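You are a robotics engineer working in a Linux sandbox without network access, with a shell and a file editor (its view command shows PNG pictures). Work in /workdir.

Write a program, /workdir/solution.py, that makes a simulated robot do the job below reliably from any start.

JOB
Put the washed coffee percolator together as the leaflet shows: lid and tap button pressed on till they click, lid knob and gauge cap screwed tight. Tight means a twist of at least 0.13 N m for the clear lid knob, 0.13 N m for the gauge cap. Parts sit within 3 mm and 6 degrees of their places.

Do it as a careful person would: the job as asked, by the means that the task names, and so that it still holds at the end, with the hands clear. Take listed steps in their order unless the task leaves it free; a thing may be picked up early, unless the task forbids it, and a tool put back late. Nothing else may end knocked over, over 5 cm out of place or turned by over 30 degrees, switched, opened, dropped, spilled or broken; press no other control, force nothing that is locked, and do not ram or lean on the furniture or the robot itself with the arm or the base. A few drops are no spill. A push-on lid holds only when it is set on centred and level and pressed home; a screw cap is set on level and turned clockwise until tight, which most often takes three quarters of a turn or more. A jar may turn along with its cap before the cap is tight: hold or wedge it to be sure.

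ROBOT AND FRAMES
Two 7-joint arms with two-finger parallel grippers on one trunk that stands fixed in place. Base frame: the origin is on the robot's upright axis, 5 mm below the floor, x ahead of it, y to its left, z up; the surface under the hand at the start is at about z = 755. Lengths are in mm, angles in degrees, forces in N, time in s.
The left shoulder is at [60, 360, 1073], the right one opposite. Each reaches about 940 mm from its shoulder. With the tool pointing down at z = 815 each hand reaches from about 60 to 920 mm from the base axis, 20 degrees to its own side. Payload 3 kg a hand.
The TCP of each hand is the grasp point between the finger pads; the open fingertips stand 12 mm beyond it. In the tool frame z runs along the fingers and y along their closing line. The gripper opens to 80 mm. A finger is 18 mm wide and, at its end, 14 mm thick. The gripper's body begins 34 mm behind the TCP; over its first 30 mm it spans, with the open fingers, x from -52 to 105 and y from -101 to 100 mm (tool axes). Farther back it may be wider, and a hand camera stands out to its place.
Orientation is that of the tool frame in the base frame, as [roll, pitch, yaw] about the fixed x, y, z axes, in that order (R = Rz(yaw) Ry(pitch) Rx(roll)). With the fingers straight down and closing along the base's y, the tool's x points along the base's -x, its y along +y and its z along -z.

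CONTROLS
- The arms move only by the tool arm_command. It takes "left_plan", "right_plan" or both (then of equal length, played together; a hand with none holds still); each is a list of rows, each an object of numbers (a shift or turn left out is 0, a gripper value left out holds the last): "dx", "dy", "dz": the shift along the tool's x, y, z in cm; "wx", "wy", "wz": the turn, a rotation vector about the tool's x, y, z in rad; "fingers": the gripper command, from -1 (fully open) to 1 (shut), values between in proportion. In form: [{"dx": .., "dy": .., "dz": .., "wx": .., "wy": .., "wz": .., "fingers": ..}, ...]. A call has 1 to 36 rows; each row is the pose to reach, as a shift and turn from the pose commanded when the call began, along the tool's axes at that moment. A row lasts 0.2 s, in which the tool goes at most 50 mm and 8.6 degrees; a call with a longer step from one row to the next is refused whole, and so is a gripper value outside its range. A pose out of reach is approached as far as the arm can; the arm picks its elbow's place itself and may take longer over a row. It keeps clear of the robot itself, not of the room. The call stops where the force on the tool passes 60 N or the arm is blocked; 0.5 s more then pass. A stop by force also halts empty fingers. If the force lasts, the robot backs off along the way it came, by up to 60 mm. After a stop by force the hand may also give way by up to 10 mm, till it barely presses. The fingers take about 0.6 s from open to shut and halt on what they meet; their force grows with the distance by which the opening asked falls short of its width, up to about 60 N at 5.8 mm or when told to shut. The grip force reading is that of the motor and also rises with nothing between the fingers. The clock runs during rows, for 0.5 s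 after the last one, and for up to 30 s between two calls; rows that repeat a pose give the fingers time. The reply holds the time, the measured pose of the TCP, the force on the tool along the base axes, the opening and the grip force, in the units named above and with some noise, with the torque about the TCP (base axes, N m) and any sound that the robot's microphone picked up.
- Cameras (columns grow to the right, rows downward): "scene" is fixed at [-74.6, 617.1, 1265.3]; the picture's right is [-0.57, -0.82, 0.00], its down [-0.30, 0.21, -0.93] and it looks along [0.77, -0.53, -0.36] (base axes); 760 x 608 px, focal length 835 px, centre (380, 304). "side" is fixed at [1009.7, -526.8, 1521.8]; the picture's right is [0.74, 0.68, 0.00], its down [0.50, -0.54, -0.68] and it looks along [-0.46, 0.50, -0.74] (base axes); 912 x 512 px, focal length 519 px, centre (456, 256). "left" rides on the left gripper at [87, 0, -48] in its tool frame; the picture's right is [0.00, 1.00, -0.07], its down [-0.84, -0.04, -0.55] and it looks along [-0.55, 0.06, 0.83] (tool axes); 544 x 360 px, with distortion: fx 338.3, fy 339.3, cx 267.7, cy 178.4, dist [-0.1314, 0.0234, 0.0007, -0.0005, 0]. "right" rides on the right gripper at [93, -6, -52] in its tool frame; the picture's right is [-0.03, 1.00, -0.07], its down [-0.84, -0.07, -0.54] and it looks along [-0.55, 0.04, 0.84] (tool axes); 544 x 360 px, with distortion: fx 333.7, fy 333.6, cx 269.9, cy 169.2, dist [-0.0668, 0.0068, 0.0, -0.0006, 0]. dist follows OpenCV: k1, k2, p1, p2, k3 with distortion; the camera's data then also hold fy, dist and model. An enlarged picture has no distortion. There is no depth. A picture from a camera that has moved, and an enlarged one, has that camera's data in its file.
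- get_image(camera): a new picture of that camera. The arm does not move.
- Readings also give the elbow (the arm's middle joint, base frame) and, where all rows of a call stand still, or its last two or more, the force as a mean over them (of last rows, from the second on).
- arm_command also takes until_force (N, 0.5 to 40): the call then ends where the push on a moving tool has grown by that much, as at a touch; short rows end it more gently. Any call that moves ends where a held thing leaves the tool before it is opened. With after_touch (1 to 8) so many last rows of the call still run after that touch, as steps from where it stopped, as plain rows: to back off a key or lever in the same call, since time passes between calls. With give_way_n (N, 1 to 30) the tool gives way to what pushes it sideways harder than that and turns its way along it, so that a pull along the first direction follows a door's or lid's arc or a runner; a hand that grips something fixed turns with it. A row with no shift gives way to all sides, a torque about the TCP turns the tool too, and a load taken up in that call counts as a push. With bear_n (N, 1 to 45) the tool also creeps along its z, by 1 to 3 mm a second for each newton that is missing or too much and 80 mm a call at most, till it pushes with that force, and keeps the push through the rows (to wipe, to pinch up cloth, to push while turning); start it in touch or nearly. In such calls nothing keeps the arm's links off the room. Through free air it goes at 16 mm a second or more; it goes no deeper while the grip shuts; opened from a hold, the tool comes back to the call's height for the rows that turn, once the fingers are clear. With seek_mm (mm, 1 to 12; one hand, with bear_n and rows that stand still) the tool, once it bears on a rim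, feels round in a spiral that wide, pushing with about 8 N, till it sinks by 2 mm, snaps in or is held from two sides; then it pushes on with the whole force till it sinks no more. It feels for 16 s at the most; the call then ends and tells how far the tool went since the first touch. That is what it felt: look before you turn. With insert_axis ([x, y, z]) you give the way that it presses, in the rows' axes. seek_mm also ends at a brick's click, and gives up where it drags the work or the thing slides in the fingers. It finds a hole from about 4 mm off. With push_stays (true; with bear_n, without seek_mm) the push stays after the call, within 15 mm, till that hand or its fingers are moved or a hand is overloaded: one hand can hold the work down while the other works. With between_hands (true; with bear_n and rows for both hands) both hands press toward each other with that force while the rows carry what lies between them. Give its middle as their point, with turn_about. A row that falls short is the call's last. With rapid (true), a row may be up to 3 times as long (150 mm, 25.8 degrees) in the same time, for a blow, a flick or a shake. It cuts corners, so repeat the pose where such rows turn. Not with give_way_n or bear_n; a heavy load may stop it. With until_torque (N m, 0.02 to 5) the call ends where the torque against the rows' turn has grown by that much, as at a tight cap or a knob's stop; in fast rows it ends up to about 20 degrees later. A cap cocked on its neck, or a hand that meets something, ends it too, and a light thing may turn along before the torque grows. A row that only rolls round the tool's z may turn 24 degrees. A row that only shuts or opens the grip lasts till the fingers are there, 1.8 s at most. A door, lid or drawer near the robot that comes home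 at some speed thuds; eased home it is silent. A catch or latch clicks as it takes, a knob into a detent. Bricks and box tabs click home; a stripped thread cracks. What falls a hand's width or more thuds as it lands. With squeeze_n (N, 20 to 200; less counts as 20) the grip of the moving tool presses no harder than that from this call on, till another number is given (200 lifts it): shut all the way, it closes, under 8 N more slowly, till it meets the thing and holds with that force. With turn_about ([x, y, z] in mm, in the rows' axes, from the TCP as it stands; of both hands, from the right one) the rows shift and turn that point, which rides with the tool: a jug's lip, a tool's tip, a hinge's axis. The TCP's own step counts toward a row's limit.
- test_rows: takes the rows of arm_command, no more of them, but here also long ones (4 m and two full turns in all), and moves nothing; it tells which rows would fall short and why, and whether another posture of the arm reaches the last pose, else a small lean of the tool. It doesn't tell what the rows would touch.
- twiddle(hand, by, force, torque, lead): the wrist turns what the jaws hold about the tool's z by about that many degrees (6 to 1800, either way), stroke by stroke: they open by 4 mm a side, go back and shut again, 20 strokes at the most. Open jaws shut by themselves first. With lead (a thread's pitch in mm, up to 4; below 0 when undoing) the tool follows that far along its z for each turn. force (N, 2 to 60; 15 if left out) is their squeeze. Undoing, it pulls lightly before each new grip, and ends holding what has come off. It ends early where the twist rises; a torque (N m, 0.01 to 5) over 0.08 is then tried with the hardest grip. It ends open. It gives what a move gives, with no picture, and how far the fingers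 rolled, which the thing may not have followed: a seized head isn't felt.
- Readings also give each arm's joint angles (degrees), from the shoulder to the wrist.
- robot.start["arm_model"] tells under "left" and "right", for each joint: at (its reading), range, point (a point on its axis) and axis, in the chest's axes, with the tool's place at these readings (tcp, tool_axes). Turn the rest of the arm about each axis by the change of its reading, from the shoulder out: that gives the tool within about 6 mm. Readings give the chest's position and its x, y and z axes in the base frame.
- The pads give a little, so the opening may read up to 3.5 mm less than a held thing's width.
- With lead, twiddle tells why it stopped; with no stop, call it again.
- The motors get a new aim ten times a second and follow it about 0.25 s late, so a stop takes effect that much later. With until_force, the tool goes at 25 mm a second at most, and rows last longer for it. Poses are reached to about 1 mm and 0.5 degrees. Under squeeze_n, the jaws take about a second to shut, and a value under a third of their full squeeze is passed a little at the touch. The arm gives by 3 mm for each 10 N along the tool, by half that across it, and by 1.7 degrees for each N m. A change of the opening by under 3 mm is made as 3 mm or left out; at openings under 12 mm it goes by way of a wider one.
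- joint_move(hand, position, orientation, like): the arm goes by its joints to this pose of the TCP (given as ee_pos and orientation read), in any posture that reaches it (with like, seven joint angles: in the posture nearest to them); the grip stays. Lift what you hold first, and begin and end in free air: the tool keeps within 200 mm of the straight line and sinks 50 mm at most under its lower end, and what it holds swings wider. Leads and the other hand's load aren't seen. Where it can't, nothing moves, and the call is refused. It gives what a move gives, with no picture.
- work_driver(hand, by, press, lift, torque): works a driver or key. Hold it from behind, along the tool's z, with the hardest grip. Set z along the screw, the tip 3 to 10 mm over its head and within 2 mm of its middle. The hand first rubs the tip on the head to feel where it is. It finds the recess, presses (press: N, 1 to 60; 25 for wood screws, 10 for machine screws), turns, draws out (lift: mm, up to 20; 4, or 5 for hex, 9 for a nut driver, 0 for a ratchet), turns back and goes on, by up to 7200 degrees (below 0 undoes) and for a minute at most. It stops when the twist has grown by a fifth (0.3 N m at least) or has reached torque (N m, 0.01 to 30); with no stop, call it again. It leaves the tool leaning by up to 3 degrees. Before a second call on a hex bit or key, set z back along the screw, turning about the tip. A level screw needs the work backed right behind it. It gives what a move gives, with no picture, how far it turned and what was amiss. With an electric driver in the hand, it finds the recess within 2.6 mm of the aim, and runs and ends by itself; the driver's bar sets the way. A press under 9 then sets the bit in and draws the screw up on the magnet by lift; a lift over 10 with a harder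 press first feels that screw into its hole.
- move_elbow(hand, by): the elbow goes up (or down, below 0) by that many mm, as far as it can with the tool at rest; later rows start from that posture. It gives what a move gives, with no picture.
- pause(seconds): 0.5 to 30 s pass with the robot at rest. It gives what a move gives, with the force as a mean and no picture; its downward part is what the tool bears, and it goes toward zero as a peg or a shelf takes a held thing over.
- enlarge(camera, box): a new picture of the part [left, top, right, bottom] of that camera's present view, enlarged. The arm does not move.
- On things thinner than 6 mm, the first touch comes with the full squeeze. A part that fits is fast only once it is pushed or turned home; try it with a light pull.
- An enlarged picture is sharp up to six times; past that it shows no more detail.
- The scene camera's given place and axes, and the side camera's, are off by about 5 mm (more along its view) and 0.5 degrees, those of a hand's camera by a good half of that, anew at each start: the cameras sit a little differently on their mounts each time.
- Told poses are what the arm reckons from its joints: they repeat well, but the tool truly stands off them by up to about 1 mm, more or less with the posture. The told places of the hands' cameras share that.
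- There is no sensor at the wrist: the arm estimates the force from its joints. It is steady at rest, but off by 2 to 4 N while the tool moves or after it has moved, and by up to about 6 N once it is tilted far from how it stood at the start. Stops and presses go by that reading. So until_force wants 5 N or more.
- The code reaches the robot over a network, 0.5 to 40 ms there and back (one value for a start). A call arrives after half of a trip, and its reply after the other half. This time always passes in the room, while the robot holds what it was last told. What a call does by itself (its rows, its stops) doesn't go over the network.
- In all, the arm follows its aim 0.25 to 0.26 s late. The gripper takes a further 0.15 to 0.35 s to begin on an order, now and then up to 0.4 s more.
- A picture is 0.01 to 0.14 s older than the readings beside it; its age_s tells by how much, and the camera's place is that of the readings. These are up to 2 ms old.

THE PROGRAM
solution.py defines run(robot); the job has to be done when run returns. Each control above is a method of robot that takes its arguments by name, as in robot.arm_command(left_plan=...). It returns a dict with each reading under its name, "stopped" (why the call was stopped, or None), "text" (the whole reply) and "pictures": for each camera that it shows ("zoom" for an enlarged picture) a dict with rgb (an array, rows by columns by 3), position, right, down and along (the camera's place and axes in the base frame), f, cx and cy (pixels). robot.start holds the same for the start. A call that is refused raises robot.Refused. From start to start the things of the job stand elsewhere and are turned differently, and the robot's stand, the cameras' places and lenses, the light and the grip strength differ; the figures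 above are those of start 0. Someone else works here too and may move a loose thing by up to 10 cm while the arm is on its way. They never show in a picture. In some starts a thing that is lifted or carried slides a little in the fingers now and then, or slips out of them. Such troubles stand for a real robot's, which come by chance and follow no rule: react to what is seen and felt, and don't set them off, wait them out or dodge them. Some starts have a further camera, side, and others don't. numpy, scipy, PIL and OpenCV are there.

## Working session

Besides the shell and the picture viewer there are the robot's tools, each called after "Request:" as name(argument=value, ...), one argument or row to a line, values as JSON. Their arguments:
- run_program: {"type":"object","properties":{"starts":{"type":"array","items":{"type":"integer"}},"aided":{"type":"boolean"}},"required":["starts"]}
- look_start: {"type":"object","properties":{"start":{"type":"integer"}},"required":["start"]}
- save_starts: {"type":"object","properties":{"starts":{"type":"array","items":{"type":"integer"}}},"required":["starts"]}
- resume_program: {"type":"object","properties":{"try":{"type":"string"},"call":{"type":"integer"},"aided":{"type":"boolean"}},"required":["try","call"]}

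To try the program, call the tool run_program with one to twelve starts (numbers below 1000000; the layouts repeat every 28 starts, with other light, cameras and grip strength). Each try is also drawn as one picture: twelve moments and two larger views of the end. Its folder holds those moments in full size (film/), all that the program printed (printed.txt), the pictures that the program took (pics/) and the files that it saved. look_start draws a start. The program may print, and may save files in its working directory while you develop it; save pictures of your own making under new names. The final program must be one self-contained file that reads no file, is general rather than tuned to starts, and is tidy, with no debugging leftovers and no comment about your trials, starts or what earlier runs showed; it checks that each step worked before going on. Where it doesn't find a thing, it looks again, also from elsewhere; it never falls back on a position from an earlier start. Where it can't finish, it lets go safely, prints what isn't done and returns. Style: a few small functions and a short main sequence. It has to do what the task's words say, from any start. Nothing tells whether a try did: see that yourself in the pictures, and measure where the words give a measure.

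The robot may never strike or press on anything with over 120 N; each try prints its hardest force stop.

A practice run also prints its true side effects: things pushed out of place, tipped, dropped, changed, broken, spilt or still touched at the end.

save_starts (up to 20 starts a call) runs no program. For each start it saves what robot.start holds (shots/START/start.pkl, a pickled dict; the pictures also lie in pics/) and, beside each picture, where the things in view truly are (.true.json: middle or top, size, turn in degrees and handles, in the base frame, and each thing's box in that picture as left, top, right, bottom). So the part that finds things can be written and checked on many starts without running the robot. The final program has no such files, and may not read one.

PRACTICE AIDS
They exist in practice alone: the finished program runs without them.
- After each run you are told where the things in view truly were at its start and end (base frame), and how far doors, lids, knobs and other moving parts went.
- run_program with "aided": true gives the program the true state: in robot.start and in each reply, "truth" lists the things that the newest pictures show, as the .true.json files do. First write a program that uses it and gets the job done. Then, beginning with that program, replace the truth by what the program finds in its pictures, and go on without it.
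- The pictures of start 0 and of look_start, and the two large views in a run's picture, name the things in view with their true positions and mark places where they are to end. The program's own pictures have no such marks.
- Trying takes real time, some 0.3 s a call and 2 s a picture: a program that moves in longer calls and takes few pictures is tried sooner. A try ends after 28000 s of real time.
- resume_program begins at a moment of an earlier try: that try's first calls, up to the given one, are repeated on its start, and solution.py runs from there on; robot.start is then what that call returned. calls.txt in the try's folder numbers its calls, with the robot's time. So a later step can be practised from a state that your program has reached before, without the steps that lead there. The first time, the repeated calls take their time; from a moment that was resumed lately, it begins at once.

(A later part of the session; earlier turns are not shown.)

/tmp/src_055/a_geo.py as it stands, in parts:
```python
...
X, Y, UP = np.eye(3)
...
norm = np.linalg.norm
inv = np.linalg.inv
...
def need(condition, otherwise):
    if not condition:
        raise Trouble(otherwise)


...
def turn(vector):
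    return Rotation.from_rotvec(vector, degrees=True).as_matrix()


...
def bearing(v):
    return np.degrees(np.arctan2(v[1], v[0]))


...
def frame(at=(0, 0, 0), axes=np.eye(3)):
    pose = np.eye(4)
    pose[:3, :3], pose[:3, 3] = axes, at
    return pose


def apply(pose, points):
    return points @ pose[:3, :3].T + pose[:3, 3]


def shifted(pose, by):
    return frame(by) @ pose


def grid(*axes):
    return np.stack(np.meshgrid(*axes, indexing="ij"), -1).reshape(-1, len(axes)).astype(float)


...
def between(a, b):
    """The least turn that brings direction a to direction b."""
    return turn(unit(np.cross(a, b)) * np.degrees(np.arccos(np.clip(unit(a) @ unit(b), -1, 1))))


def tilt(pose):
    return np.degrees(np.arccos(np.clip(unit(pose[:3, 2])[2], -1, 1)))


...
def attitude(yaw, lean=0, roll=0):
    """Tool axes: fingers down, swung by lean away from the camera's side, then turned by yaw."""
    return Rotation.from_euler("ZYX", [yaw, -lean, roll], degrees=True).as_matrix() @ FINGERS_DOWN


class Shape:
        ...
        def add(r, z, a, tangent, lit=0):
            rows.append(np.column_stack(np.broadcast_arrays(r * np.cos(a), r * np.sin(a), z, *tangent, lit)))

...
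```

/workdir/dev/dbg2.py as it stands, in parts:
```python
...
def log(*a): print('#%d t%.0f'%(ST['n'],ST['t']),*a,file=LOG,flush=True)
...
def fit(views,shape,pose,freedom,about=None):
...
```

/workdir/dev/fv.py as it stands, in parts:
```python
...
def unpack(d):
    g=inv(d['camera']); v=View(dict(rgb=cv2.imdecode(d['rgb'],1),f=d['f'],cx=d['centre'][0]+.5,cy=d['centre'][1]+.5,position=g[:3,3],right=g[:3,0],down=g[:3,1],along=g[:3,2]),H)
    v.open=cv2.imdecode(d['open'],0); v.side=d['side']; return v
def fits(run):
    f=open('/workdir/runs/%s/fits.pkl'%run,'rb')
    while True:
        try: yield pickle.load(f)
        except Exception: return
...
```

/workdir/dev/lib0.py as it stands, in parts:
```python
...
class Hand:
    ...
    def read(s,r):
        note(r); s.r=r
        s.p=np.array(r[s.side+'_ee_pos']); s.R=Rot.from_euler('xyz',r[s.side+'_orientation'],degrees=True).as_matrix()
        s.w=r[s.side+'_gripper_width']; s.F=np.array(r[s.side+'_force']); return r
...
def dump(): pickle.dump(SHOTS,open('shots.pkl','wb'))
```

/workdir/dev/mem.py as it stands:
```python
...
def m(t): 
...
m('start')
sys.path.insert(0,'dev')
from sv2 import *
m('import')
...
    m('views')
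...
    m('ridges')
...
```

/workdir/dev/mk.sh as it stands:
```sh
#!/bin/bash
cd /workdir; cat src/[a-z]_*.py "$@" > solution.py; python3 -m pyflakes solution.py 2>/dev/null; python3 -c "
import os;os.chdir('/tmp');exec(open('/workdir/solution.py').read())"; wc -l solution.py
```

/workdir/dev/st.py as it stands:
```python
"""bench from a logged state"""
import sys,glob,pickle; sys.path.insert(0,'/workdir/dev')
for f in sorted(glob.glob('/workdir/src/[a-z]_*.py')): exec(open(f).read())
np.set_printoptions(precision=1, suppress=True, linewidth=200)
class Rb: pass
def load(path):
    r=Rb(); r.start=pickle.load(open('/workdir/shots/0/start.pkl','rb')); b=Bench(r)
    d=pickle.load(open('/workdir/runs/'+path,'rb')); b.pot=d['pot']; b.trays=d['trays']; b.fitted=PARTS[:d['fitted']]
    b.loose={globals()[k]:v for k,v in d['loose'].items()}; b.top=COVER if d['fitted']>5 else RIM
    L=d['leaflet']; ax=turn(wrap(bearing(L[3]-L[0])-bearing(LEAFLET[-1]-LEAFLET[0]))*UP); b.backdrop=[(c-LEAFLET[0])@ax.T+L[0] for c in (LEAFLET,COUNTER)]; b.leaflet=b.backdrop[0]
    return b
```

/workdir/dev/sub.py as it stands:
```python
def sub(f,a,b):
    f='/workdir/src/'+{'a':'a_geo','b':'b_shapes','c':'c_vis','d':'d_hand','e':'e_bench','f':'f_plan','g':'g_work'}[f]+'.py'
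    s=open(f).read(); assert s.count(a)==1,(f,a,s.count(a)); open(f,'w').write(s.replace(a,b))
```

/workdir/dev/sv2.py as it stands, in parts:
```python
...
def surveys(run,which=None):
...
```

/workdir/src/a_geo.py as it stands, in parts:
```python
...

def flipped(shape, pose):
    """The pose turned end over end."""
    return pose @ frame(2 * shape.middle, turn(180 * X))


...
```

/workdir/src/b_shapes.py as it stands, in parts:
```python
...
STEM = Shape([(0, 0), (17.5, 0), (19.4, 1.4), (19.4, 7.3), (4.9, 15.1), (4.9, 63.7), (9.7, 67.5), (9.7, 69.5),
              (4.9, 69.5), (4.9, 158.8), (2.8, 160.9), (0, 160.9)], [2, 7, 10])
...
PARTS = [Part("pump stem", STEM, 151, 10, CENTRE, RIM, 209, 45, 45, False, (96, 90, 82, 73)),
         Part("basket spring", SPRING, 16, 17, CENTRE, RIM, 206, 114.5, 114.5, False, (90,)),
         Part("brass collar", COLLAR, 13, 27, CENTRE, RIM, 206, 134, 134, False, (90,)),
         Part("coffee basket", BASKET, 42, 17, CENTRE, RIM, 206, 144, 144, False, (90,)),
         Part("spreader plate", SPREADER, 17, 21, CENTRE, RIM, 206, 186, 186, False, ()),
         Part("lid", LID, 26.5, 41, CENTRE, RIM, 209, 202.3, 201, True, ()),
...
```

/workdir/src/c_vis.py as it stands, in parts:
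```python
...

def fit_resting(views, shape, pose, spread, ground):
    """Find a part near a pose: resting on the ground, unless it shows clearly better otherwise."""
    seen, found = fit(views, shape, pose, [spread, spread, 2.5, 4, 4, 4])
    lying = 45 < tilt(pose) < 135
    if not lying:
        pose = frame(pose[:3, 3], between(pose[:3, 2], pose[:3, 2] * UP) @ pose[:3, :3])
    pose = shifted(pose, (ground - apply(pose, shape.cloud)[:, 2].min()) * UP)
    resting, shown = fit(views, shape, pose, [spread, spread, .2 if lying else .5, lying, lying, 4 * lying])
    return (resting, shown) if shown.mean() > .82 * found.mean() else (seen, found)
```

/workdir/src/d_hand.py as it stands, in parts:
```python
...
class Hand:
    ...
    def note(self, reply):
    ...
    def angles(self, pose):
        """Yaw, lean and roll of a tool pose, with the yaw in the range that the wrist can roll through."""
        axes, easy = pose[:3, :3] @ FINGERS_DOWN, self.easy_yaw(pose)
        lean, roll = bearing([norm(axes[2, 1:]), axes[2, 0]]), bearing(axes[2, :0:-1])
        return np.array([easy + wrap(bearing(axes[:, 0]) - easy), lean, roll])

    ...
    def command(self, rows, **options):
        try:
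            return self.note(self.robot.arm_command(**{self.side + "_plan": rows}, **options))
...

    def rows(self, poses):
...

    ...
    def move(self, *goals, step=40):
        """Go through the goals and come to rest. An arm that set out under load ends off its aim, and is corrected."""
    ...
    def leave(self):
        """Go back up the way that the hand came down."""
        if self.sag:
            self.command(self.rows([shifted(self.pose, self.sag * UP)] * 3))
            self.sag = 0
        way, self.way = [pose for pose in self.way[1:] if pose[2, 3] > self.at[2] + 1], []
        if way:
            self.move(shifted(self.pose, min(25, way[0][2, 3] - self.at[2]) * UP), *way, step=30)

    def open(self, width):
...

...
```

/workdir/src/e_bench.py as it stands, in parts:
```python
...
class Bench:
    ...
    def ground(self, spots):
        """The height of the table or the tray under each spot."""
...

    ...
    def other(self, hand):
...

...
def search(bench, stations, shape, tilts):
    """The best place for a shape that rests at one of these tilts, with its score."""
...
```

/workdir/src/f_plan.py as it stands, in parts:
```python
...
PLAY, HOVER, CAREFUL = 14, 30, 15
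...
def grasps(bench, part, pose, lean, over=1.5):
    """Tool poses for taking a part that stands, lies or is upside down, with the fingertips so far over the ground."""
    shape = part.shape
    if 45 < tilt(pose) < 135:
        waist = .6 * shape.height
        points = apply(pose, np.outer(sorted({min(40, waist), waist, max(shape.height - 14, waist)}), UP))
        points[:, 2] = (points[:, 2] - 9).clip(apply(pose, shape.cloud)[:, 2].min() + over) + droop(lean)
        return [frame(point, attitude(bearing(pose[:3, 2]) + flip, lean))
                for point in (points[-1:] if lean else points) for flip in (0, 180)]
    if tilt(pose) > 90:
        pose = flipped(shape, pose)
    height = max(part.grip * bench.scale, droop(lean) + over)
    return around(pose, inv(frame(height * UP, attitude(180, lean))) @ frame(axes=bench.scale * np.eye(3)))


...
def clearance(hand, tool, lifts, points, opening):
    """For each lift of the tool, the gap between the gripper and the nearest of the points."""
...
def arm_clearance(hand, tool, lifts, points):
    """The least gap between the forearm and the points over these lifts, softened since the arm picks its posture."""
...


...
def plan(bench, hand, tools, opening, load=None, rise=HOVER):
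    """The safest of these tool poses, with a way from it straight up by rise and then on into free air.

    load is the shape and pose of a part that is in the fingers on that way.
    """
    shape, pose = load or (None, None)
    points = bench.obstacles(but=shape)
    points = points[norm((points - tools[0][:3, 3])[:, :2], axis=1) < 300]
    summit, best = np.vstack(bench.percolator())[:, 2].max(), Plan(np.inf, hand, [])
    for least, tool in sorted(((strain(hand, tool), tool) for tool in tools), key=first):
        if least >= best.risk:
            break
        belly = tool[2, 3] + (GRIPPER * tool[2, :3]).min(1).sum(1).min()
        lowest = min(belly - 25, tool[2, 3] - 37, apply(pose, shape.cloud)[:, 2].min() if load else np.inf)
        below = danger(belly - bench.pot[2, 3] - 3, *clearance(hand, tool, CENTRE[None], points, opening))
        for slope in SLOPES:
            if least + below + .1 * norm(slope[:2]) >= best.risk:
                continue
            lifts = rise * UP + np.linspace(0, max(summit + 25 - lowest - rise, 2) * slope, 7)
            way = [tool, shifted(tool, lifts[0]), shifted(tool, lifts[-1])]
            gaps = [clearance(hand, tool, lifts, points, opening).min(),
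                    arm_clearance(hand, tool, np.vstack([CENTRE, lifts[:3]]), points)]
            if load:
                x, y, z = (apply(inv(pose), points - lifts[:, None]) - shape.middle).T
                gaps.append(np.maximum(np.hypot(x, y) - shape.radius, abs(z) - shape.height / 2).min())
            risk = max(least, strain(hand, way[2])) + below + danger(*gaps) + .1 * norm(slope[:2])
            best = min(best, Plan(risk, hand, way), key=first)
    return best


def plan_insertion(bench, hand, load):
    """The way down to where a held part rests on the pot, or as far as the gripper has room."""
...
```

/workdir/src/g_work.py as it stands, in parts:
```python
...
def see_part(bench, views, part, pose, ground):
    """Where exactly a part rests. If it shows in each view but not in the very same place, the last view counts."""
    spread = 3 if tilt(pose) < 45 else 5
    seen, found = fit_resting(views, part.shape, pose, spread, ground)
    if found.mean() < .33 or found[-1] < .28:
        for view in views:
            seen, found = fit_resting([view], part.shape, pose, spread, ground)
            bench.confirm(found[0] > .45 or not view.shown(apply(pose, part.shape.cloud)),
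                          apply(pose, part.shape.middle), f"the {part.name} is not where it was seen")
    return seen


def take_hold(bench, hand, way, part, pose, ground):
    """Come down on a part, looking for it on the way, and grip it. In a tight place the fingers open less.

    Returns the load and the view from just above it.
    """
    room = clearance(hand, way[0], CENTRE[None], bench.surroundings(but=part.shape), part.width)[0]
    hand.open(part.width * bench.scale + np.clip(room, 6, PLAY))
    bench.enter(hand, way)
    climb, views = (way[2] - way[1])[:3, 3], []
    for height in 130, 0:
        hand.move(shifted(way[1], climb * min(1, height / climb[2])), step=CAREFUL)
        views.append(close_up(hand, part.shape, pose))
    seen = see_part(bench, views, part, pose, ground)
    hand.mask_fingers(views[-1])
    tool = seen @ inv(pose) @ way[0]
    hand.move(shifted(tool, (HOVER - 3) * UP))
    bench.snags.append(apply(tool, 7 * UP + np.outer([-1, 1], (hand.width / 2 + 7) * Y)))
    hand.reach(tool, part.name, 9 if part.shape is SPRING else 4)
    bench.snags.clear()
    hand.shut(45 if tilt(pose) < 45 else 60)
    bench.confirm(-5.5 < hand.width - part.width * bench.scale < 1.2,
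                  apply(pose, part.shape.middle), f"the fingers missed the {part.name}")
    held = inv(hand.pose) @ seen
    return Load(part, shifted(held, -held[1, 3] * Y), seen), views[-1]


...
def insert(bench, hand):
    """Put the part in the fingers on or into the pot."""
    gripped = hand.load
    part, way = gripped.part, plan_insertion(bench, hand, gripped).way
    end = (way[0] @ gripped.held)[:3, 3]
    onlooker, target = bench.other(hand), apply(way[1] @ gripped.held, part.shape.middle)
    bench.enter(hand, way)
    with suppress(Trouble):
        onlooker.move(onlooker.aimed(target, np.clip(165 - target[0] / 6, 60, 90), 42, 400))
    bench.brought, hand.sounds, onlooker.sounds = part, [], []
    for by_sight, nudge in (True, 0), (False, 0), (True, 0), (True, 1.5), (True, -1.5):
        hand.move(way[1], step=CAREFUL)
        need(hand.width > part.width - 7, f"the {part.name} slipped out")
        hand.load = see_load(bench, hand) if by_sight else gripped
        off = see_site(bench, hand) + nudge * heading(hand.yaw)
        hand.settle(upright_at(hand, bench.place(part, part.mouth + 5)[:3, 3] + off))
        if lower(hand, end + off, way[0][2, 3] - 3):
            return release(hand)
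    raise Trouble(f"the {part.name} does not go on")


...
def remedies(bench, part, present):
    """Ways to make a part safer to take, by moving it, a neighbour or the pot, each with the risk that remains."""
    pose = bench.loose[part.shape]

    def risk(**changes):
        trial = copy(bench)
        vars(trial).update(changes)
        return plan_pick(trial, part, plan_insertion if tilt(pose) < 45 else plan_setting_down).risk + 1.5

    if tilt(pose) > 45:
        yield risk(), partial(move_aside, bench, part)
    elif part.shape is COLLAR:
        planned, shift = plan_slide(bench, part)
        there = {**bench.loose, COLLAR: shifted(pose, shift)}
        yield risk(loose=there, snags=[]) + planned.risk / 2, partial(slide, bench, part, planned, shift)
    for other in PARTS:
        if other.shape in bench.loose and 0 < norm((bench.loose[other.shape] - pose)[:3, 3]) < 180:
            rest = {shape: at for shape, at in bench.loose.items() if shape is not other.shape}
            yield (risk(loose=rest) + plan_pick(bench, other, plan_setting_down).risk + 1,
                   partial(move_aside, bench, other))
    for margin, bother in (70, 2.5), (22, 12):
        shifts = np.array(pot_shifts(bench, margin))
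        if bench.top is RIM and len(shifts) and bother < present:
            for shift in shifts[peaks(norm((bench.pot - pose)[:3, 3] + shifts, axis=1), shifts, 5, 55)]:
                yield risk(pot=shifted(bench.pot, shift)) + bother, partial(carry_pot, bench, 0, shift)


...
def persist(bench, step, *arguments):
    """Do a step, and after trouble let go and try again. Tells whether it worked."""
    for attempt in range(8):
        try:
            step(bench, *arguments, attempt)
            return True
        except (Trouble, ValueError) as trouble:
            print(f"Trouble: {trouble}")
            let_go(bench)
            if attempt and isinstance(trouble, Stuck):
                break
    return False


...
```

```bash
cd /workdir; cat > dev/ly.py <<'E'
import sys; sys.path.insert(0,'/workdir/dev')
from fv import *
RUNS='050_start43 050_start44 051_start44 051_start6 052_start44 053_start146 054_start146 054_start155 054_start156 058_start230 058_start239 061_start174 061_start183 061_start184 061_start202 061_start211 061_start230 061_start239'.split()
def cases():
    for run in RUNS:
        L=open('/workdir/runs/%s/log.txt'%run).read(); seen=set()
        z=pickle.load(open(glob.glob('/workdir/runs/%s/state*.pkl'%run)[0],'rb'))['pot'][2,3]
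        for n,who,sn,vs,pose,fr,ab,p,f in fits(run):
            if sn=='STEM' and who in('see_part','take_hold') and tilt(pose)>45 and n not in seen and len(vs)==2:
                seen.add(n); m=re.search(r'#%d t\d+ +fit \w+ STEM.*true (\[.*?\]) tilt (\d+)'%n,L)
                yield run,n,vs,pose,np.array(eval(m[1])),float(m[2]),z+4.7
if __name__=='__main__':
    C=list(cases()); pickle.dump(C,open('/tmp/ly.pkl','wb'))
    for run,n,vs,pose,c,t,g in C:
        views=[unpack(d) for d in vs]; p,f=fit_resting(views,STEM,pose,5,g)
        print(run[:3],run[9:],n,'prior',(apply(pose,STEM.middle)-c).round(),'%.0f'%(tilt(pose)-t),'fit',(apply(p,STEM.middle)-c).round(),'%.0f'%(tilt(p)-t),f,'t',t)
E
OMP_NUM_THREADS=1 python3 dev/ly.py | sed 's/\. / /g; s/\.\]/]/g; s/  */ /g'
```

```text
050 43 96 prior [-0 0 -4] 3 fit [-1 1 -5] 3 [0.62 0.62] t 71.0
050 44 64 prior [ 7 -2 -1] 1 fit [ 1 -1 -1] 0 [0.64 0.72] t 94.0
050 44 221 prior [-102 -513 -6] 0 fit [-103 -513 -0] 0 [0.28 0.35] t 94.0
051 44 64 prior [ 1 -1 -1] 1 fit [ 1 -0 -0] 0 [0.68 0.71] t 94.0
051 44 117 prior [3 6 0] -0 fit [ 2 -1 0] 0 [0.41 0.4 ] t 95.0
051 44 158 prior [ 2 -1 7] -5 fit [ 1 -1 -1] 1 [0.44 0.53] t 95.0
051 44 199 prior [-1 1 0] 1 fit [ 1 -0 -0] 2 [0.42 0.55] t 95.0
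051 44 240 prior [-2 -1 0] -1 fit [1 0 0] 2 [0.43 0.58] t 95.0
051 6 64 prior [-1 1 -0] -3 fit [-2 1 1] -2 [0.46 0.33] t 92.0
051 6 80 prior [ 4 -5 3] -3 fit [-2 0 3] -3 [0.49 0.46] t 94.0
052 44 64 prior [ 7 -1 -1] 1 fit [ 1 -0 -1] 0 [0.66 0.72] t 94.0
053 146 64 prior [-1 -0 3] -3 fit [-2 -0 3] -2 [0.39 0.34] t 93.0
054 146 64 prior [-1 -0 3] -3 fit [1 1 3] -3 [0.38 0.37] t 93.0
054 146 84 prior [-8 11 5] -4 fit [-2 2 5] -5 [0.28 0.28] t 94.0
054 146 124 prior [ 2 0 -1] 1 fit [-2 2 -1] 2 [0.52 0.44] t 94.0
054 155 99 prior [1 1 3] -2 fit [1 1 3] -1 [0.55 0.57] t 92.0
054 155 122 prior [-0 1 4] -3 fit [2 1 4] -2 [0.53 0.61] t 94.0
054 156 66 prior [ 0 0 -1] 0 fit [-0 0 -0] 0 [0.64 0.71] t 94.0
058 230 64 prior [ 0 -0 1] -3 fit [-0 -1 2] -2 [0.53 0.54] t 92.0
058 230 80 prior [-10 16 5] -4 fit [-17 18 5] -4 [0.13 0.16] t 94.0
058 230 118 prior [ 3 -0 -2] 0 fit [-0 -0 -1] -0 [0.54 0.55] t 94.0
058 239 97 prior [-1 0 -1] 2 fit [ 0 -1 -3] 1 [0.57 0.73] t 93.0
061 174 64 prior [-3 2 13] -9 fit [-6 -3 12] -10 [0.48 0.39] t 92.0
061 174 107 prior [2 1 1] -1 fit [ 0 -0 1] -1 [0.58 0.5 ] t 92.0
061 183 144 prior [ 1 -0 2] -2 fit [-1 -0 3] -2 [0.64 0.53] t 93.0
061 183 166 prior [-1 2 6] -4 fit [4 2 6] -4 [0.43 0.37] t 95.0
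061 183 208 prior [-2 -0 1] 0 fit [2 1 0] 1 [0.42 0.49] t 95.0
061 184 64 prior [0 2 5] -4 fit [ 0 1 -0] 1 [0.61 0.69] t 94.0
061 202 64 prior [-2 4 28] -20 fit [-1 6 27] -20 [0.44 0.39] t 95.0
061 202 133 prior [-1 -4 17] -12 fit [-10 5 16] -12 [0.46 0.42] t 95.0
061 202 206 prior [-2 4 28] -21 fit [-1 6 27] -20 [0.41 0.4 ] t 95.0
061 211 96 prior [1 0 1] -0 fit [ 1 0 -0] 0 [0.69 0.72] t 71.0
061 230 64 prior [ 0 -1 2] -3 fit [-1 -1 0] -0 [0.56 0.64] t 92.0
061 230 83 prior [-12 17 3] -2 fit [-5 5 3] -2 [0.21 0.26] t 94.0
061 230 121 prior [ 3 -0 -1] 1 fit [-1 -0 -0] 0 [0.57 0.53] t 94.0
061 239 101 prior [1 1 3] -2 fit [-3 1 2] -1 [0.54 0.66] t 93.0
061 239 151 prior [-1 -1 -0] -2 fit [-1 -0 0] -1 [0.34 0.63] t 93.0
061 239 172 prior [-3 0 3] -3 fit [-0 2 -6] -5 [0.37 0.41] t 95.0
```

```bash
cd /workdir; cat > dev/ly2.py <<'E'
import sys; sys.path.insert(0,'/workdir/dev')
from fv import *
import time
def lay(shape,pose,slant,swing,ground):
    axes=norm(pose[:3,0])*turn((bearing(pose[:3,2])+swing)*UP)@turn(slant*Y)
    return frame([*pose[:2,3],ground-(shape.cloud@axes[2]).min()],axes)
def fit_lying(views,shape,pose,spread,ground,tilts=(96,93,90,82,73),swings=(0,-4,4,-9,9)):
    starts=[pose]+[lay(shape,pose,s,w,ground) for s in tilts for w in swings]
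    return max((fit(views,shape,s,[spread,spread,1.5,2,2,2]) for s in starts),key=lambda r:r[1].mean())
if __name__=='__main__':
  for run,n,vs,pose,c,t,g in pickle.load(open('/tmp/ly.pkl','rb'))[int(sys.argv[1])::2]:
    views=[unpack(d) for d in vs]; t0=time.time(); p,f=fit_lying(views,STEM,pose,2.5,g)
    print(run[:3],run[9:],n,(apply(p,STEM.middle)-c).round(),'%.0f'%(tilt(p)-t),f,'%.0fs'%(time.time()-t0),flush=True)
E
export OMP_NUM_THREADS=1; python3 dev/ly2.py 0 > /tmp/a0 & python3 dev/ly2.py 1 > /tmp/a1; wait; sort /tmp/a0 /tmp/a1 | sed 's/\. / /g; s/\.\]/]/g; s/  */ /g' | paste - - 
```

```text
050 43 96 [-1 1 -4] 1 [0.63 0.64] 2s	050 44 221 [-100 -513 3] -3 [0.28 0.4 ] 2s
050 44 64 [ 1 -1 1] -0 [0.69 0.7 ] 2s	051 44 117 [-2 1 1] 3 [0.46 0.43] 2s
051 44 158 [ 1 -1 -1] 1 [0.44 0.53] 2s	051 44 199 [1 0 1] 1 [0.44 0.55] 2s
051 44 240 [ 1 -0 0] 1 [0.43 0.59] 2s	051 44 64 [ 1 -0 -1] 0 [0.69 0.71] 2s
051 6 64 [-0 2 -7] 4 [0.48 0.47] 2s	051 6 80 [-0 -1 0] 1 [0.62 0.67] 2s
052 44 64 [ 1 -0 0] 0 [0.7 0.7] 2s	053 146 64 [ 1 1 -4] 1 [0.43 0.41] 2s
054 146 124 [-1 3 0] -3 [0.51 0.45] 2s	054 146 64 [-2 -1 -2] 0 [0.39 0.55] 2s
054 146 84 [-3 7 28] -20 [0.38 0.24] 2s	054 155 122 [ 1 0 -0] 1 [0.55 0.7 ] 2s
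054 155 99 [1 1 0] -1 [0.59 0.6 ] 2s	054 156 66 [-0 0 -1] 0 [0.64 0.71] 2s
058 230 118 [-0 -1 -1] -0 [0.54 0.55] 2s	058 230 64 [ 0 -1 -1] -0 [0.55 0.68] 2s
058 230 80 [-7 8 -1] 4 [0.16 0.17] 2s	058 239 97 [ 0 -1 -2] 0 [0.59 0.74] 2s
061 174 107 [ 1 0 -1] 1 [0.57 0.51] 2s	061 174 64 [ 1 -0 0] 0 [0.61 0.61] 2s
061 183 144 [-2 0 1] -4 [0.67 0.54] 2s	061 183 166 [1 2 1] 2 [0.44 0.51] 2s
061 183 208 [ 2 1 -0] 1 [0.42 0.5 ] 2s	061 184 64 [ 0 1 -0] 0 [0.61 0.69] 2s
061 202 133 [1 0 0] 0 [0.65 0.64] 2s	061 202 206 [ 1 0 -0] 0 [0.64 0.65] 2s
061 202 64 [1 0 0] 0 [0.62 0.66] 2s	061 211 96 [1 0 0] -0 [0.69 0.72] 2s
061 230 121 [ 0 1 -0] -4 [0.58 0.52] 2s	061 230 64 [-0 -1 -0] -0 [0.55 0.65] 2s
061 230 83 [-9 12 16] -11 [0.17 0.19] 2s	061 239 101 [ 1 -0 -2] -0 [0.61 0.72] 2s
061 239 151 [-1 -0 -0] -1 [0.34 0.63] 2s	061 239 172 [-4 -2 -1] -1 [0.37 0.44] 2s
```

```bash
cd /workdir; cat > dev/ly3.py <<'E'
import sys; sys.path.insert(0,'/workdir/dev')
from sv2 import *
import time,st
G=search.__globals__; old=fit_resting
def new(views,shape,pose,spread,ground):
    if not 45<tilt(pose)<135: return old(views,shape,pose,spread,ground)
    fits=[]
    for slant in 95,91,84,74:
        axes=norm(pose[:3,0])*turn(bearing(pose[:3,2])*UP)@turn(slant*Y)
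        start=frame([*pose[:2,3],ground-(shape.cloud@axes[2]).min()],axes)
        fits.append(fit(views,shape,start,[spread,spread,.7,2,2,2],about=frame(start[:3,3])))
    return max(fits,key=lambda r:r[1].mean())
if __name__=='__main__':
  G['fit_resting']=new
  for run in '050_start43 051_start44 051_start6 054_start146 054_start155 054_start156 061_start174 061_start183 061_start184 061_start202 061_start211 061_start230 061_start239'.split()[int(sys.argv[1])::2]:
    L=open('/workdir/runs/%s/log.txt'%run).read()
    for k,(b,stations,true) in enumerate(surveys(run,range(4 if '202' in run else 2))):
        if 'STEM' not in true or true['STEM'][1]<45: continue
        c,t=true['STEM']; t0=time.time(); s,p=search(b,stations,STEM,PARTS[0].tilts)
        print(run[:3],run[9:],k,'%.2f'%s,(apply(p,STEM.middle)-c).round(),'%.0f'%(tilt(p)-t),'%.0fs'%(time.time()-t0),flush=True)
E
export OMP_NUM_THREADS=1; python3 dev/ly3.py 0 > /tmp/a0 2>&1 & python3 dev/ly3.py 1 > /tmp/a1 2>&1; wait; sort /tmp/a0 /tmp/a1 | sed 's/\. / /g; s/\.\]/]/g; s/  */ /g' | paste - - 
```

```text
Still running in the background as job /tmp/bash_jobs.1000/6486b48c87f4 (pid 11952).
```

```bash
cat /tmp/bash_jobs.1000/6486b48c87f4/stdout
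```

```text
050 43 0 0.24 [-1 1 -1] 1 88s	051 44 0 0.16 [-0 -0 2] -1 100s
051 44 1 0.09 [ 3 6 -1] 1 107s	051 6 0 0.19 [-1 1 -2] -1 95s
054 146 0 0.11 [-0 -1 1] -2 84s	054 146 1 0.08 [1 2 2] -3 85s
054 155 0 0.10 [-0 -1 -1] 0 88s	054 156 0 0.18 [0 1 1] -0 100s
061 174 0 0.16 [-1 1 7] -5 95s	061 174 1 0.11 [2 0 1] -2 95s
061 183 0 0.11 [ 0 -1 0] -1 100s	061 183 1 0.09 [ 1 -0 1] -2 110s
061 184 0 0.10 [-1 1 1] -1 104s	061 184 1 0.13 [ 0 -0 1] -0 124s
061 202 0 0.09 [-1 1 13] -9 116s	061 202 1 0.00 [ -98 -282 12] -12 105s
061 202 2 0.12 [ 0 -1 2] -0 86s	061 202 3 0.00 [ 151 -154 23] -21 70s
061 211 0 0.20 [1 0 1] -0 111s	061 230 0 0.18 [-1 -1 2] -1 69s
061 230 1 0.10 [ 2 -0 -1] 1 161s	061 239 0 0.16 [0 0 1] -1 103s
061 239 1 0.21 [ 0 -1 -0] -1 74s	
```

```bash
cd /workdir; python3 - <<'E'
s=open('dev/ly2.py').read()
s=s.replace("tilts=(96,93,90,82,73),swings=(0,-4,4,-9,9)","tilts=(95,92,88,82,73),swings=(0,-3,3,-7,7)").replace("starts=[pose]+[","starts=[").replace("fit(views,shape,s,[spread,spread,1.5,2,2,2])","fit(views,shape,s,[spread,spread,.24,1,1,2],about=frame(s[:3,3]))").replace("pose,2.5,g","pose,4,g")
open('dev/ly2.py','w').write(s)
E
export OMP_NUM_THREADS=1; python3 dev/ly2.py 0 > /tmp/a0 & python3 dev/ly2.py 1 > /tmp/a1; wait; sort /tmp/a0 /tmp/a1 | sed 's/\. / /g; s/\.\]/]/g; s/  */ /g; s/ .s$//' | paste - - -
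```

```text
050 43 96 [-1 1 -3] 2 [0.63 0.64]	050 44 221 [-101 -513 3] -3 [0.28 0.37]	050 44 64 [ 1 -1 -0] 0 [0.67 0.69]
051 44 117 [-2 1 3] -2 [0.44 0.42]	051 44 158 [ 1 -1 -1] 1 [0.44 0.52]	051 44 199 [ 0 -0 -1] 1 [0.43 0.52]
051 44 240 [-1 3 18] -13 [0.42 0.41]	051 44 64 [ 1 -0 -0] 0 [0.68 0.71]	051 6 64 [-0 0 -3] 1 [0.64 0.47]
051 6 80 [-1 -1 -1] -0 [0.64 0.61]	052 44 64 [ 1 -0 -0] 0 [0.68 0.72]	053 146 64 [-0 -1 -0] -1 [0.45 0.56]
054 146 124 [-1 2 -2] 1 [0.51 0.42]	054 146 64 [-1 -1 -1] 1 [0.38 0.56]	054 146 84 [-2 2 0] -0 [0.47 0.55]
054 155 122 [ 1 -0 -0] 0 [0.55 0.68]	054 155 99 [1 1 0] -0 [0.59 0.57]	054 156 66 [-0 0 -0] 0 [0.64 0.71]
058 230 118 [-0 -1 -1] -0 [0.54 0.55]	058 230 64 [ 0 -1 -1] -0 [0.55 0.66]	058 230 80 [-7 8 7] -6 [0.15 0.19]
058 239 97 [ 0 -1 -1] -0 [0.62 0.73]	061 174 107 [ 1 0 -0] 1 [0.57 0.52]	061 174 64 [ 1 -0 0] 0 [0.6 0.62]
061 183 144 [-1 -0 -0] 0 [0.64 0.56]	061 183 166 [ 1 2 -0] 1 [0.43 0.49]	061 183 208 [ 1 1 -1] 1 [0.42 0.51]
061 184 64 [ 0 1 -0] 0 [0.61 0.69]	061 202 133 [0 0 0] 0 [0.65 0.63]	061 202 206 [ 1 0 -0] 1 [0.64 0.65]
061 202 64 [1 0 0] 0 [0.62 0.67]	061 211 96 [ 1 0 -1] 1 [0.68 0.72]	061 230 121 [-1 -0 0] 0 [0.57 0.54]
061 230 64 [-0 -1 -0] -0 [0.55 0.64]	061 230 83 [-5 6 7] -6 [0.19 0.25]	061 239 101 [ 1 -0 -1] -0 [0.6 0.73]
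061 239 151 [ 0 -1 -1] -1 [0.25 0.7 ]	061 239 172 [-3 -3 4] -3 [0.4 0.43]	
```

```bash
cd /workdir; ls runs/061_start183/*.pkl | grep state | tr '\n' ' ' | sed 's/runs[^ ]*state//g'; OMP_NUM_THREADS=1 python3 - <<'E'
import sys; sys.path.insert(0,'dev')
from st import *
f=sorted((int(f.split('state')[1][:-4]),f) for f in glob.glob('runs/061_start183/state*.pkl')); f=[x for n,x in f if n<=269][-1]
b=load(f[5:]); h=b.hands[0]; tool=frame([676.8,370.4,770.3],attitude(0))
L=grid([0],[0],range(0,100,10))
print(clearance(h,tool,L,b.backdrop[0],36)); L[:,0]=-.25*(L[:,2]-30).clip(0); print(clearance(h,tool,L,b.backdrop[0],36))
print([round(arm_clearance(h,tool,l[None],b.backdrop[0])*4) for l in L]); P=b.backdrop[0]; print(P[norm(P-[730,370,890],axis=1).argmin()])
E
awk -F'[][,]' '$2>=278&&$2<=283' runs/061_start183/joints.txt | cut -c1-150; grep -m1 "#282" runs/061_start183/log.txt | cut -c150-400
```

```text
174.pkl 232.pkl 266.pkl 292.pkl 30.pkl 348.pkl 378.pkl 411.pkl 463.pkl 548.pkl 564.pkl 580.pkl 596.pkl 90.pkl [ 3.6  3.   3.   0.6 -3.5 -3.5 -3.5 -3.5 -3.5 -2.6]
[ 3.6  3.   3.   0.6 -1.   1.5  4.   6.5  9.  11.5]
[77, 82, 87, 91, 98, 105, 112, 119, 126, 133]
[725.3 366.3 886.9]
[278, 'left', [676.9, 370.2, 771.5], [179.8, 0.2, 179.9], [-22.7, 41.7, 21.5, 109.6, -26.6, 33.3, 16.4], [319.0, 435.0, 1258.0], False]
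[279, 'left', [676.9, 370.3, 791.4], [179.8, 0.2, 179.9], [-23.4, 39.3, 22.6, 110.4, -25.4, 35.0, 15.5], [310.1, 433.9, 1269.1], False]
[280, 'left', [677.0, 370.0, 800.1], [180.0, -0.3, -179.6], [-23.9, 38.4, 23.2, 110.4, -24.3, 36.3, 15.2], [306.9, 434.0, 1273.9], False]
[282, 'left', [675.4, 370.5, 808.5], [179.9, -0.9, -179.5], [-24.2, 37.3, 23.6, 110.6, -23.6, 37.8, 14.8], [303.2, 432.9, 1277.9], False]
[283, 'right', [397.6, -98.9, 1177.6], [179.9, 14.9, -125.1], [43.9, -32.9, -6.7, 138.8, 1.0, 59.7, -17.4], [-7.0, -438.0, 1383.1], False]
it at 87 N (the readings are from after the stop); the commanded']
```

```bash
cd /workdir; cp -r src dev/src_v1; python3 - <<'E'
import sys; sys.path.insert(0,'dev')
from sub import sub
sub('c','''def fit_resting(views, shape, pose, spread, ground):
    """Find a part near a pose: resting on the ground, unless it shows clearly better otherwise."""
    seen, found = fit(views, shape, pose, [spread, spread, 2.5, 4, 4, 4])
    lying = 45 < tilt(pose) < 135
    if not lying:
        pose = frame(pose[:3, 3], between(pose[:3, 2], pose[:3, 2] * UP) @ pose[:3, :3])
    pose = shifted(pose, (ground - apply(pose, shape.cloud)[:, 2].min()) * UP)
    resting, shown = fit(views, shape, pose, [spread, spread, .2 if lying else .5, lying, lying, 4 * lying])
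''','''def grounded(shape, pose, ground, slant, swing=0):
    """The pose swung round its base, brought to that slant and set on the ground."""
    axes = between(pose[:3, 2], turn((bearing(pose[:3, 2]) + swing) * UP) @ turn(slant * Y) @ UP) @ pose[:3, :3]
    return frame([*pose[:2, 3], ground - (shape.cloud @ axes[2]).min()], axes)


def fit_lying(views, shape, pose, spread, ground):
    """Find a part that lies with its base on the ground. Its other end is likely to be low, but may be propped up."""
    starts = [grounded(shape, pose, ground, slant, swing)
              for slant, swing in product((95, 91, 84, 74), (0, -3, 3, -7, 7) if spread > 3 else [0])]
    fits = [fit(views, shape, start, [spread, spread, .5, 1.5, 1.5, 2], about=frame(start[:3, 3])) for start in starts]
    return max(fits, key=lambda fitted: fitted[1].mean() - .004 * apply(fitted[0], shape.middle)[2])


def fit_resting(views, shape, pose, spread, ground):
    """Find a part near a pose: resting on the ground, unless it shows clearly better otherwise."""
    seen, found = fit(views, shape, pose, [spread, spread, 2.5, 4, 4, 4])
    if lies(pose):
        resting, shown = fit_lying(views, shape, pose, spread, ground)
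    else:
        resting, shown = fit(views, shape, grounded(shape, pose, ground, 180 * (tilt(pose) > 90)), [spread, spread, .5])
''')
sub('a','''def flipped(''','''def lies(pose):
    return 45 < tilt(pose) < 135


def flipped(''')
sub('f','    if 45 < tilt(pose) < 135:','    if lies(pose):')
sub('f','''rise * UP + np.linspace(0, max(summit + 25 - lowest - rise, 2) * slope, 7)''','''rise * UP + np.outer(np.linspace(0, 1, 9) ** 1.5, max(summit + 25 - lowest - rise, 2) * slope)''')
sub('f','lifts[:3]]), points)]','lifts[:5:2]]), points)]')
sub('g','''    tool = seen @ inv(pose) @ way[0]
''','''    tool = seen @ inv(pose) @ way[0]
    if lies(seen):
        tool = min(grasps(bench, part, seen, round(hand.angles(way[0])[1])), key=lambda grasp: norm(grasp - tool))
''')
sub('g','spread = 3 if tilt(pose) < 45 else 5','spread = 3 if tilt(pose) < 45 else 4.5')
sub('g','> .015:','> .02:')
sub('g','''    part, way = gripped.part, plan_insertion(bench, hand, gripped).way
''','''    part, (risk, _, way) = gripped.part, plan_insertion(bench, hand, gripped)
    need(risk < 30, f"the {part.name} cannot be put in as it is held")
''')
sub('g','''        if other.shape in bench.loose and 0 < norm((bench.loose[other.shape] - pose)[:3, 3]) < 180:
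''','''        spot = bench.loose.get(other.shape, pose)[:3, 3]
        beneath = norm((apply(pose, part.shape.cloud) - spot)[:, :2], axis=1).min() < other.shape.radius - 8
        if 0 < norm(spot - pose[:3, 3]) < 180 and not beneath:
''')
sub('g','''    """Do a step, and after trouble let go and try again. Tells whether it worked."""
    for attempt''','''    """Do a step, and after trouble let go and try again, unless a part stays stuck. Tells whether it worked."""
    stuck = 0
    for attempt''')
sub('g','''            if attempt and isinstance(trouble, Stuck):
                break''','''            stuck += isinstance(trouble, Stuck)
            if stuck > 2:
                break''')
sub('d','''        """Go back up the way that the hand came down."""
        if self.sag:
            self.command(self.rows([shifted(self.pose, self.sag * UP)] * 3))
            self.sag = 0
        way, self.way = [pose for pose in self.way[1:] if pose[2, 3] > self.at[2] + 1], []
        if way:
            self.move(shifted(self.pose, min(25, way[0][2, 3] - self.at[2]) * UP), *way, step=30)
''','''        """Go back up the way that the hand came down. Shut fingers that have slid off an edge first draw back."""
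        way, self.way = self.way, []
        if self.sag:
            self.note(self.robot.pause(seconds=.5))
            if way and self.width < 1 and self.at[2] < way[0][2, 3] - 15:
                self.command([{"dz": -1.5}, {"dz": -3}, {"dz": -3}])
            self.command(self.rows([shifted(self.pose, self.sag * UP)] * 3))
            self.sag = 0
        ahead = [pose for pose in way[1:] if pose[2, 3] > self.at[2] + 1]
        if ahead:
            self.move(shifted(self.pose, np.clip(way[1][2, 3] - self.at[2], 0, 25) * UP), *ahead, step=CAREFUL)
''')
E
dev/mk.sh dev/dbg2.py; awk 'length>120' src/*.py; OMP_NUM_THREADS=1 python3 dev/ly.py | sed 's/\. / /g; s/\.\]/]/g; s/  */ /g; s/prior.*fit//; s/ t .*//' | paste - - -
```

```text
1564 solution.py
050 43 96  [-1 1 -4] 2 [0.63 0.64]	050 44 64  [ 1 -1 -0] 0 [0.67 0.7 ]	050 44 221  [-101 -513 4] -3 [0.28 0.35]
051 44 64  [ 1 -0 -0] 0 [0.68 0.72]	051 44 117  [ 1 -2 -3] 2 [0.45 0.42]	051 44 158  [ 1 -1 -1] 1 [0.44 0.53]
051 44 199  [ 0 -0 -1] 1 [0.42 0.53]	051 44 240  [ 1 -0 -1] 1 [0.43 0.6 ]	051 6 64  [-1 -0 -2] -0 [0.64 0.62]
051 6 80  [-1 -1 -0] 0 [0.63 0.65]	052 44 64  [ 1 -0 -0] 0 [0.68 0.72]	053 146 64  [-0 1 -2] 1 [0.42 0.43]
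054 146 64  [-1 -1 -1] 0 [0.38 0.56]	054 146 84  [-2 2 -0] -0 [0.48 0.55]	054 146 124  [-1 2 -2] 1 [0.51 0.43]
054 155 99  [1 1 0] -0 [0.58 0.59]	054 155 122  [ 1 0 -0] 0 [0.55 0.69]	054 156 66  [-0 0 -0] 0 [0.64 0.71]
058 230 64  [-0 -1 -1] -0 [0.55 0.67]	058 230 80  [-3 6 -3] 1 [0.25 0.24]	058 230 118  [-0 -1 -1] -0 [0.54 0.55]
058 239 97  [ 0 -1 -1] -0 [0.62 0.72]	061 174 64  [ 1 -0 0] -0 [0.61 0.62]	061 174 107  [1 0 0] 0 [0.58 0.5 ]
061 183 144  [-1 -0 -1] 1 [0.65 0.56]	061 183 166  [ 1 2 -0] 1 [0.44 0.48]	061 183 208  [ 1 1 -1] 1 [0.42 0.5 ]
061 184 64  [ 0 1 -1] 0 [0.6 0.69]	061 202 64  [1 0 0] 0 [0.62 0.67]	061 202 133  [1 0 0] 0 [0.65 0.64]
061 202 206  [ 2 0 -0] 1 [0.65 0.65]	061 211 96  [ 1 0 -1] 0 [0.68 0.72]	061 230 64  [-0 -1 -0] -0 [0.56 0.64]
061 230 83  [-5 5 -2] 2 [0.2 0.27]	061 230 121  [-1 -0 0] 0 [0.57 0.54]	061 239 101  [ 1 -0 -1] -0 [0.59 0.73]
061 239 151  [ 0 -1 -1] -1 [0.25 0.7 ]	061 239 172  [-2 3 -8] 5 [0.41 0.44]	
```

```bash
cd /workdir; python3 - <<'E'
import sys; sys.path.insert(0,'dev')
from sub import sub
sub('c','''    return max(fits, key=lambda fitted: fitted[1].mean() - .004 * apply(fitted[0], shape.middle)[2])
''','''    tip = shape.cloud[shape.cloud[:, 2] > .9 * shape.height]
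    return max(fits, key=lambda fitted: fitted[1].mean() - .003 * abs(apply(fitted[0], tip)[:, 2].min() - ground))
''')
E
dev/mk.sh dev/dbg2.py; OMP_NUM_THREADS=1 python3 dev/ly.py | sed 's/\. / /g; s/\.\]/]/g; s/  */ /g; s/prior.*fit//; s/ t .*//' | awk '{split($0,a,"] "); split(a[2],b," "); if (b[1]>1||b[1]<-1) print}'
```

```text
1565 solution.py
050 43 96  [-1 1 -4] 2 [0.63 0.64]
050 44 221  [-109 -512 -2] 2 [0.25 0.32]
051 44 117  [ 1 -2 -3] 2 [0.46 0.42]
061 230 83  [-5 5 -2] 2 [0.2 0.27]
```

Request:
run_program(
  starts=[174,202,184,183,62,90,71,72,100,99],
  aided=true,
)

```text
start 174: the simulator could not run this start; take another

start 202: the simulator could not run this start; take another

start 184: the simulator could not run this start; take another

start 183: the simulator could not run this start; take another

start 62: the simulator could not run this start; take another

start 90: the simulator could not run this start; take another

start 71: the simulator could not run this start; take another

start 72: the simulator could not run this start; take another

start 100: the simulator could not run this start; take another

start 99: the simulator could not run this start; take another
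```

```bash
cd /workdir; ls -d runs/07*; cat runs/070_start174/printed.txt 2>/dev/null | tail -5; tail -3 runs/070_start174/log.txt 2>/dev/null| cut -c1-150; free -m | head -2; ps aux --sort=-%mem | head -4 | cut -c1-150
```

```text
runs/070_start100
runs/070_start174
runs/070_start183
runs/070_start184
runs/070_start202
runs/070_start62
runs/070_start71
runs/070_start72
runs/070_start90
runs/070_start99
#91 t156    left {'squeeze_n': 60} [620.3 411.1 775.8] yaw 61 F [-0.8, 1.8, -1.0] Tz 0.19 w 8.2 
#94 t158  tray_change 0.0000
#95 t162   plan_insertion left risk 1.74 [737.93  98.93 967.88] [35.93 57.86 -0.42] up [  0.   0. 152.]
               total        used        free      shared  buff/cache   available
Mem:            3984         396        3097          13         762        3587
USER       PID %CPU %MEM    VSZ   RSS TTY      STAT START   TIME COMMAND
root         1  0.4  0.3  66472 14412 ?        S<Ll Jan04   7:15 /process_api --firecracker-init --addr 0.0.0.0:2024 --max-ws-buffer-size 32768 --bloc
agent    12418  0.0  0.1   7112  4208 ?        R    22:00   0:00 ps aux --sort=-%mem
```

```bash
cd /workdir && ls && ls runs | tail -15 && cat dev/mk.sh && wc -l src/*.py && free -m && cat dev/mem.py
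```

```text
__pycache__
dev
pics
runs
shots
solution.py
src
start0
065_start232
066_start232
067_start232
068_start232
069_start183
070_start100
070_start174
070_start183
070_start184
070_start202
070_start62
070_start71
070_start72
070_start90
070_start99
#!/bin/bash
cd /workdir; cat src/[a-z]_*.py "$@" > solution.py; python3 -m pyflakes solution.py 2>/dev/null; python3 -c "
import os;os.chdir('/tmp');exec(open('/workdir/solution.py').read())"; wc -l solution.py
  178 src/a_geo.py
   53 src/b_shapes.py
  193 src/c_vis.py
  175 src/d_hand.py
  260 src/e_bench.py
  197 src/f_plan.py
  431 src/g_work.py
 1487 total
               total        used        free      shared  buff/cache   available
Mem:            3984         392        3156          13         707        3592
Swap:              0           0           0
import resource,sys,time
def m(t): 
    print(t,'peak %.0f now %.0f cpu %.1f'%(resource.getrusage(0).ru_maxrss/1024,rss,time.process_time()))
m('start')
sys.path.insert(0,'dev')
from sv2 import *
m('import')
for b,st,true in surveys(sys.argv[1],[0]):
    m('views')
    for v in sum(st,[]): v.ridges
    m('ridges')
    for sh,ti in [(LID,[0]),(STEM,[0]),(STEM,PARTS[0].tilts),(BASKET,[0]),(SPREADER,[0]),(CAP,[0]),(SPRING,[0])]:
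        s,p=search(b,st,sh,ti); m('search %.3f %s'%(s,p[:3,3].round(1)))
    print(Shape.edges.cache_info())
```

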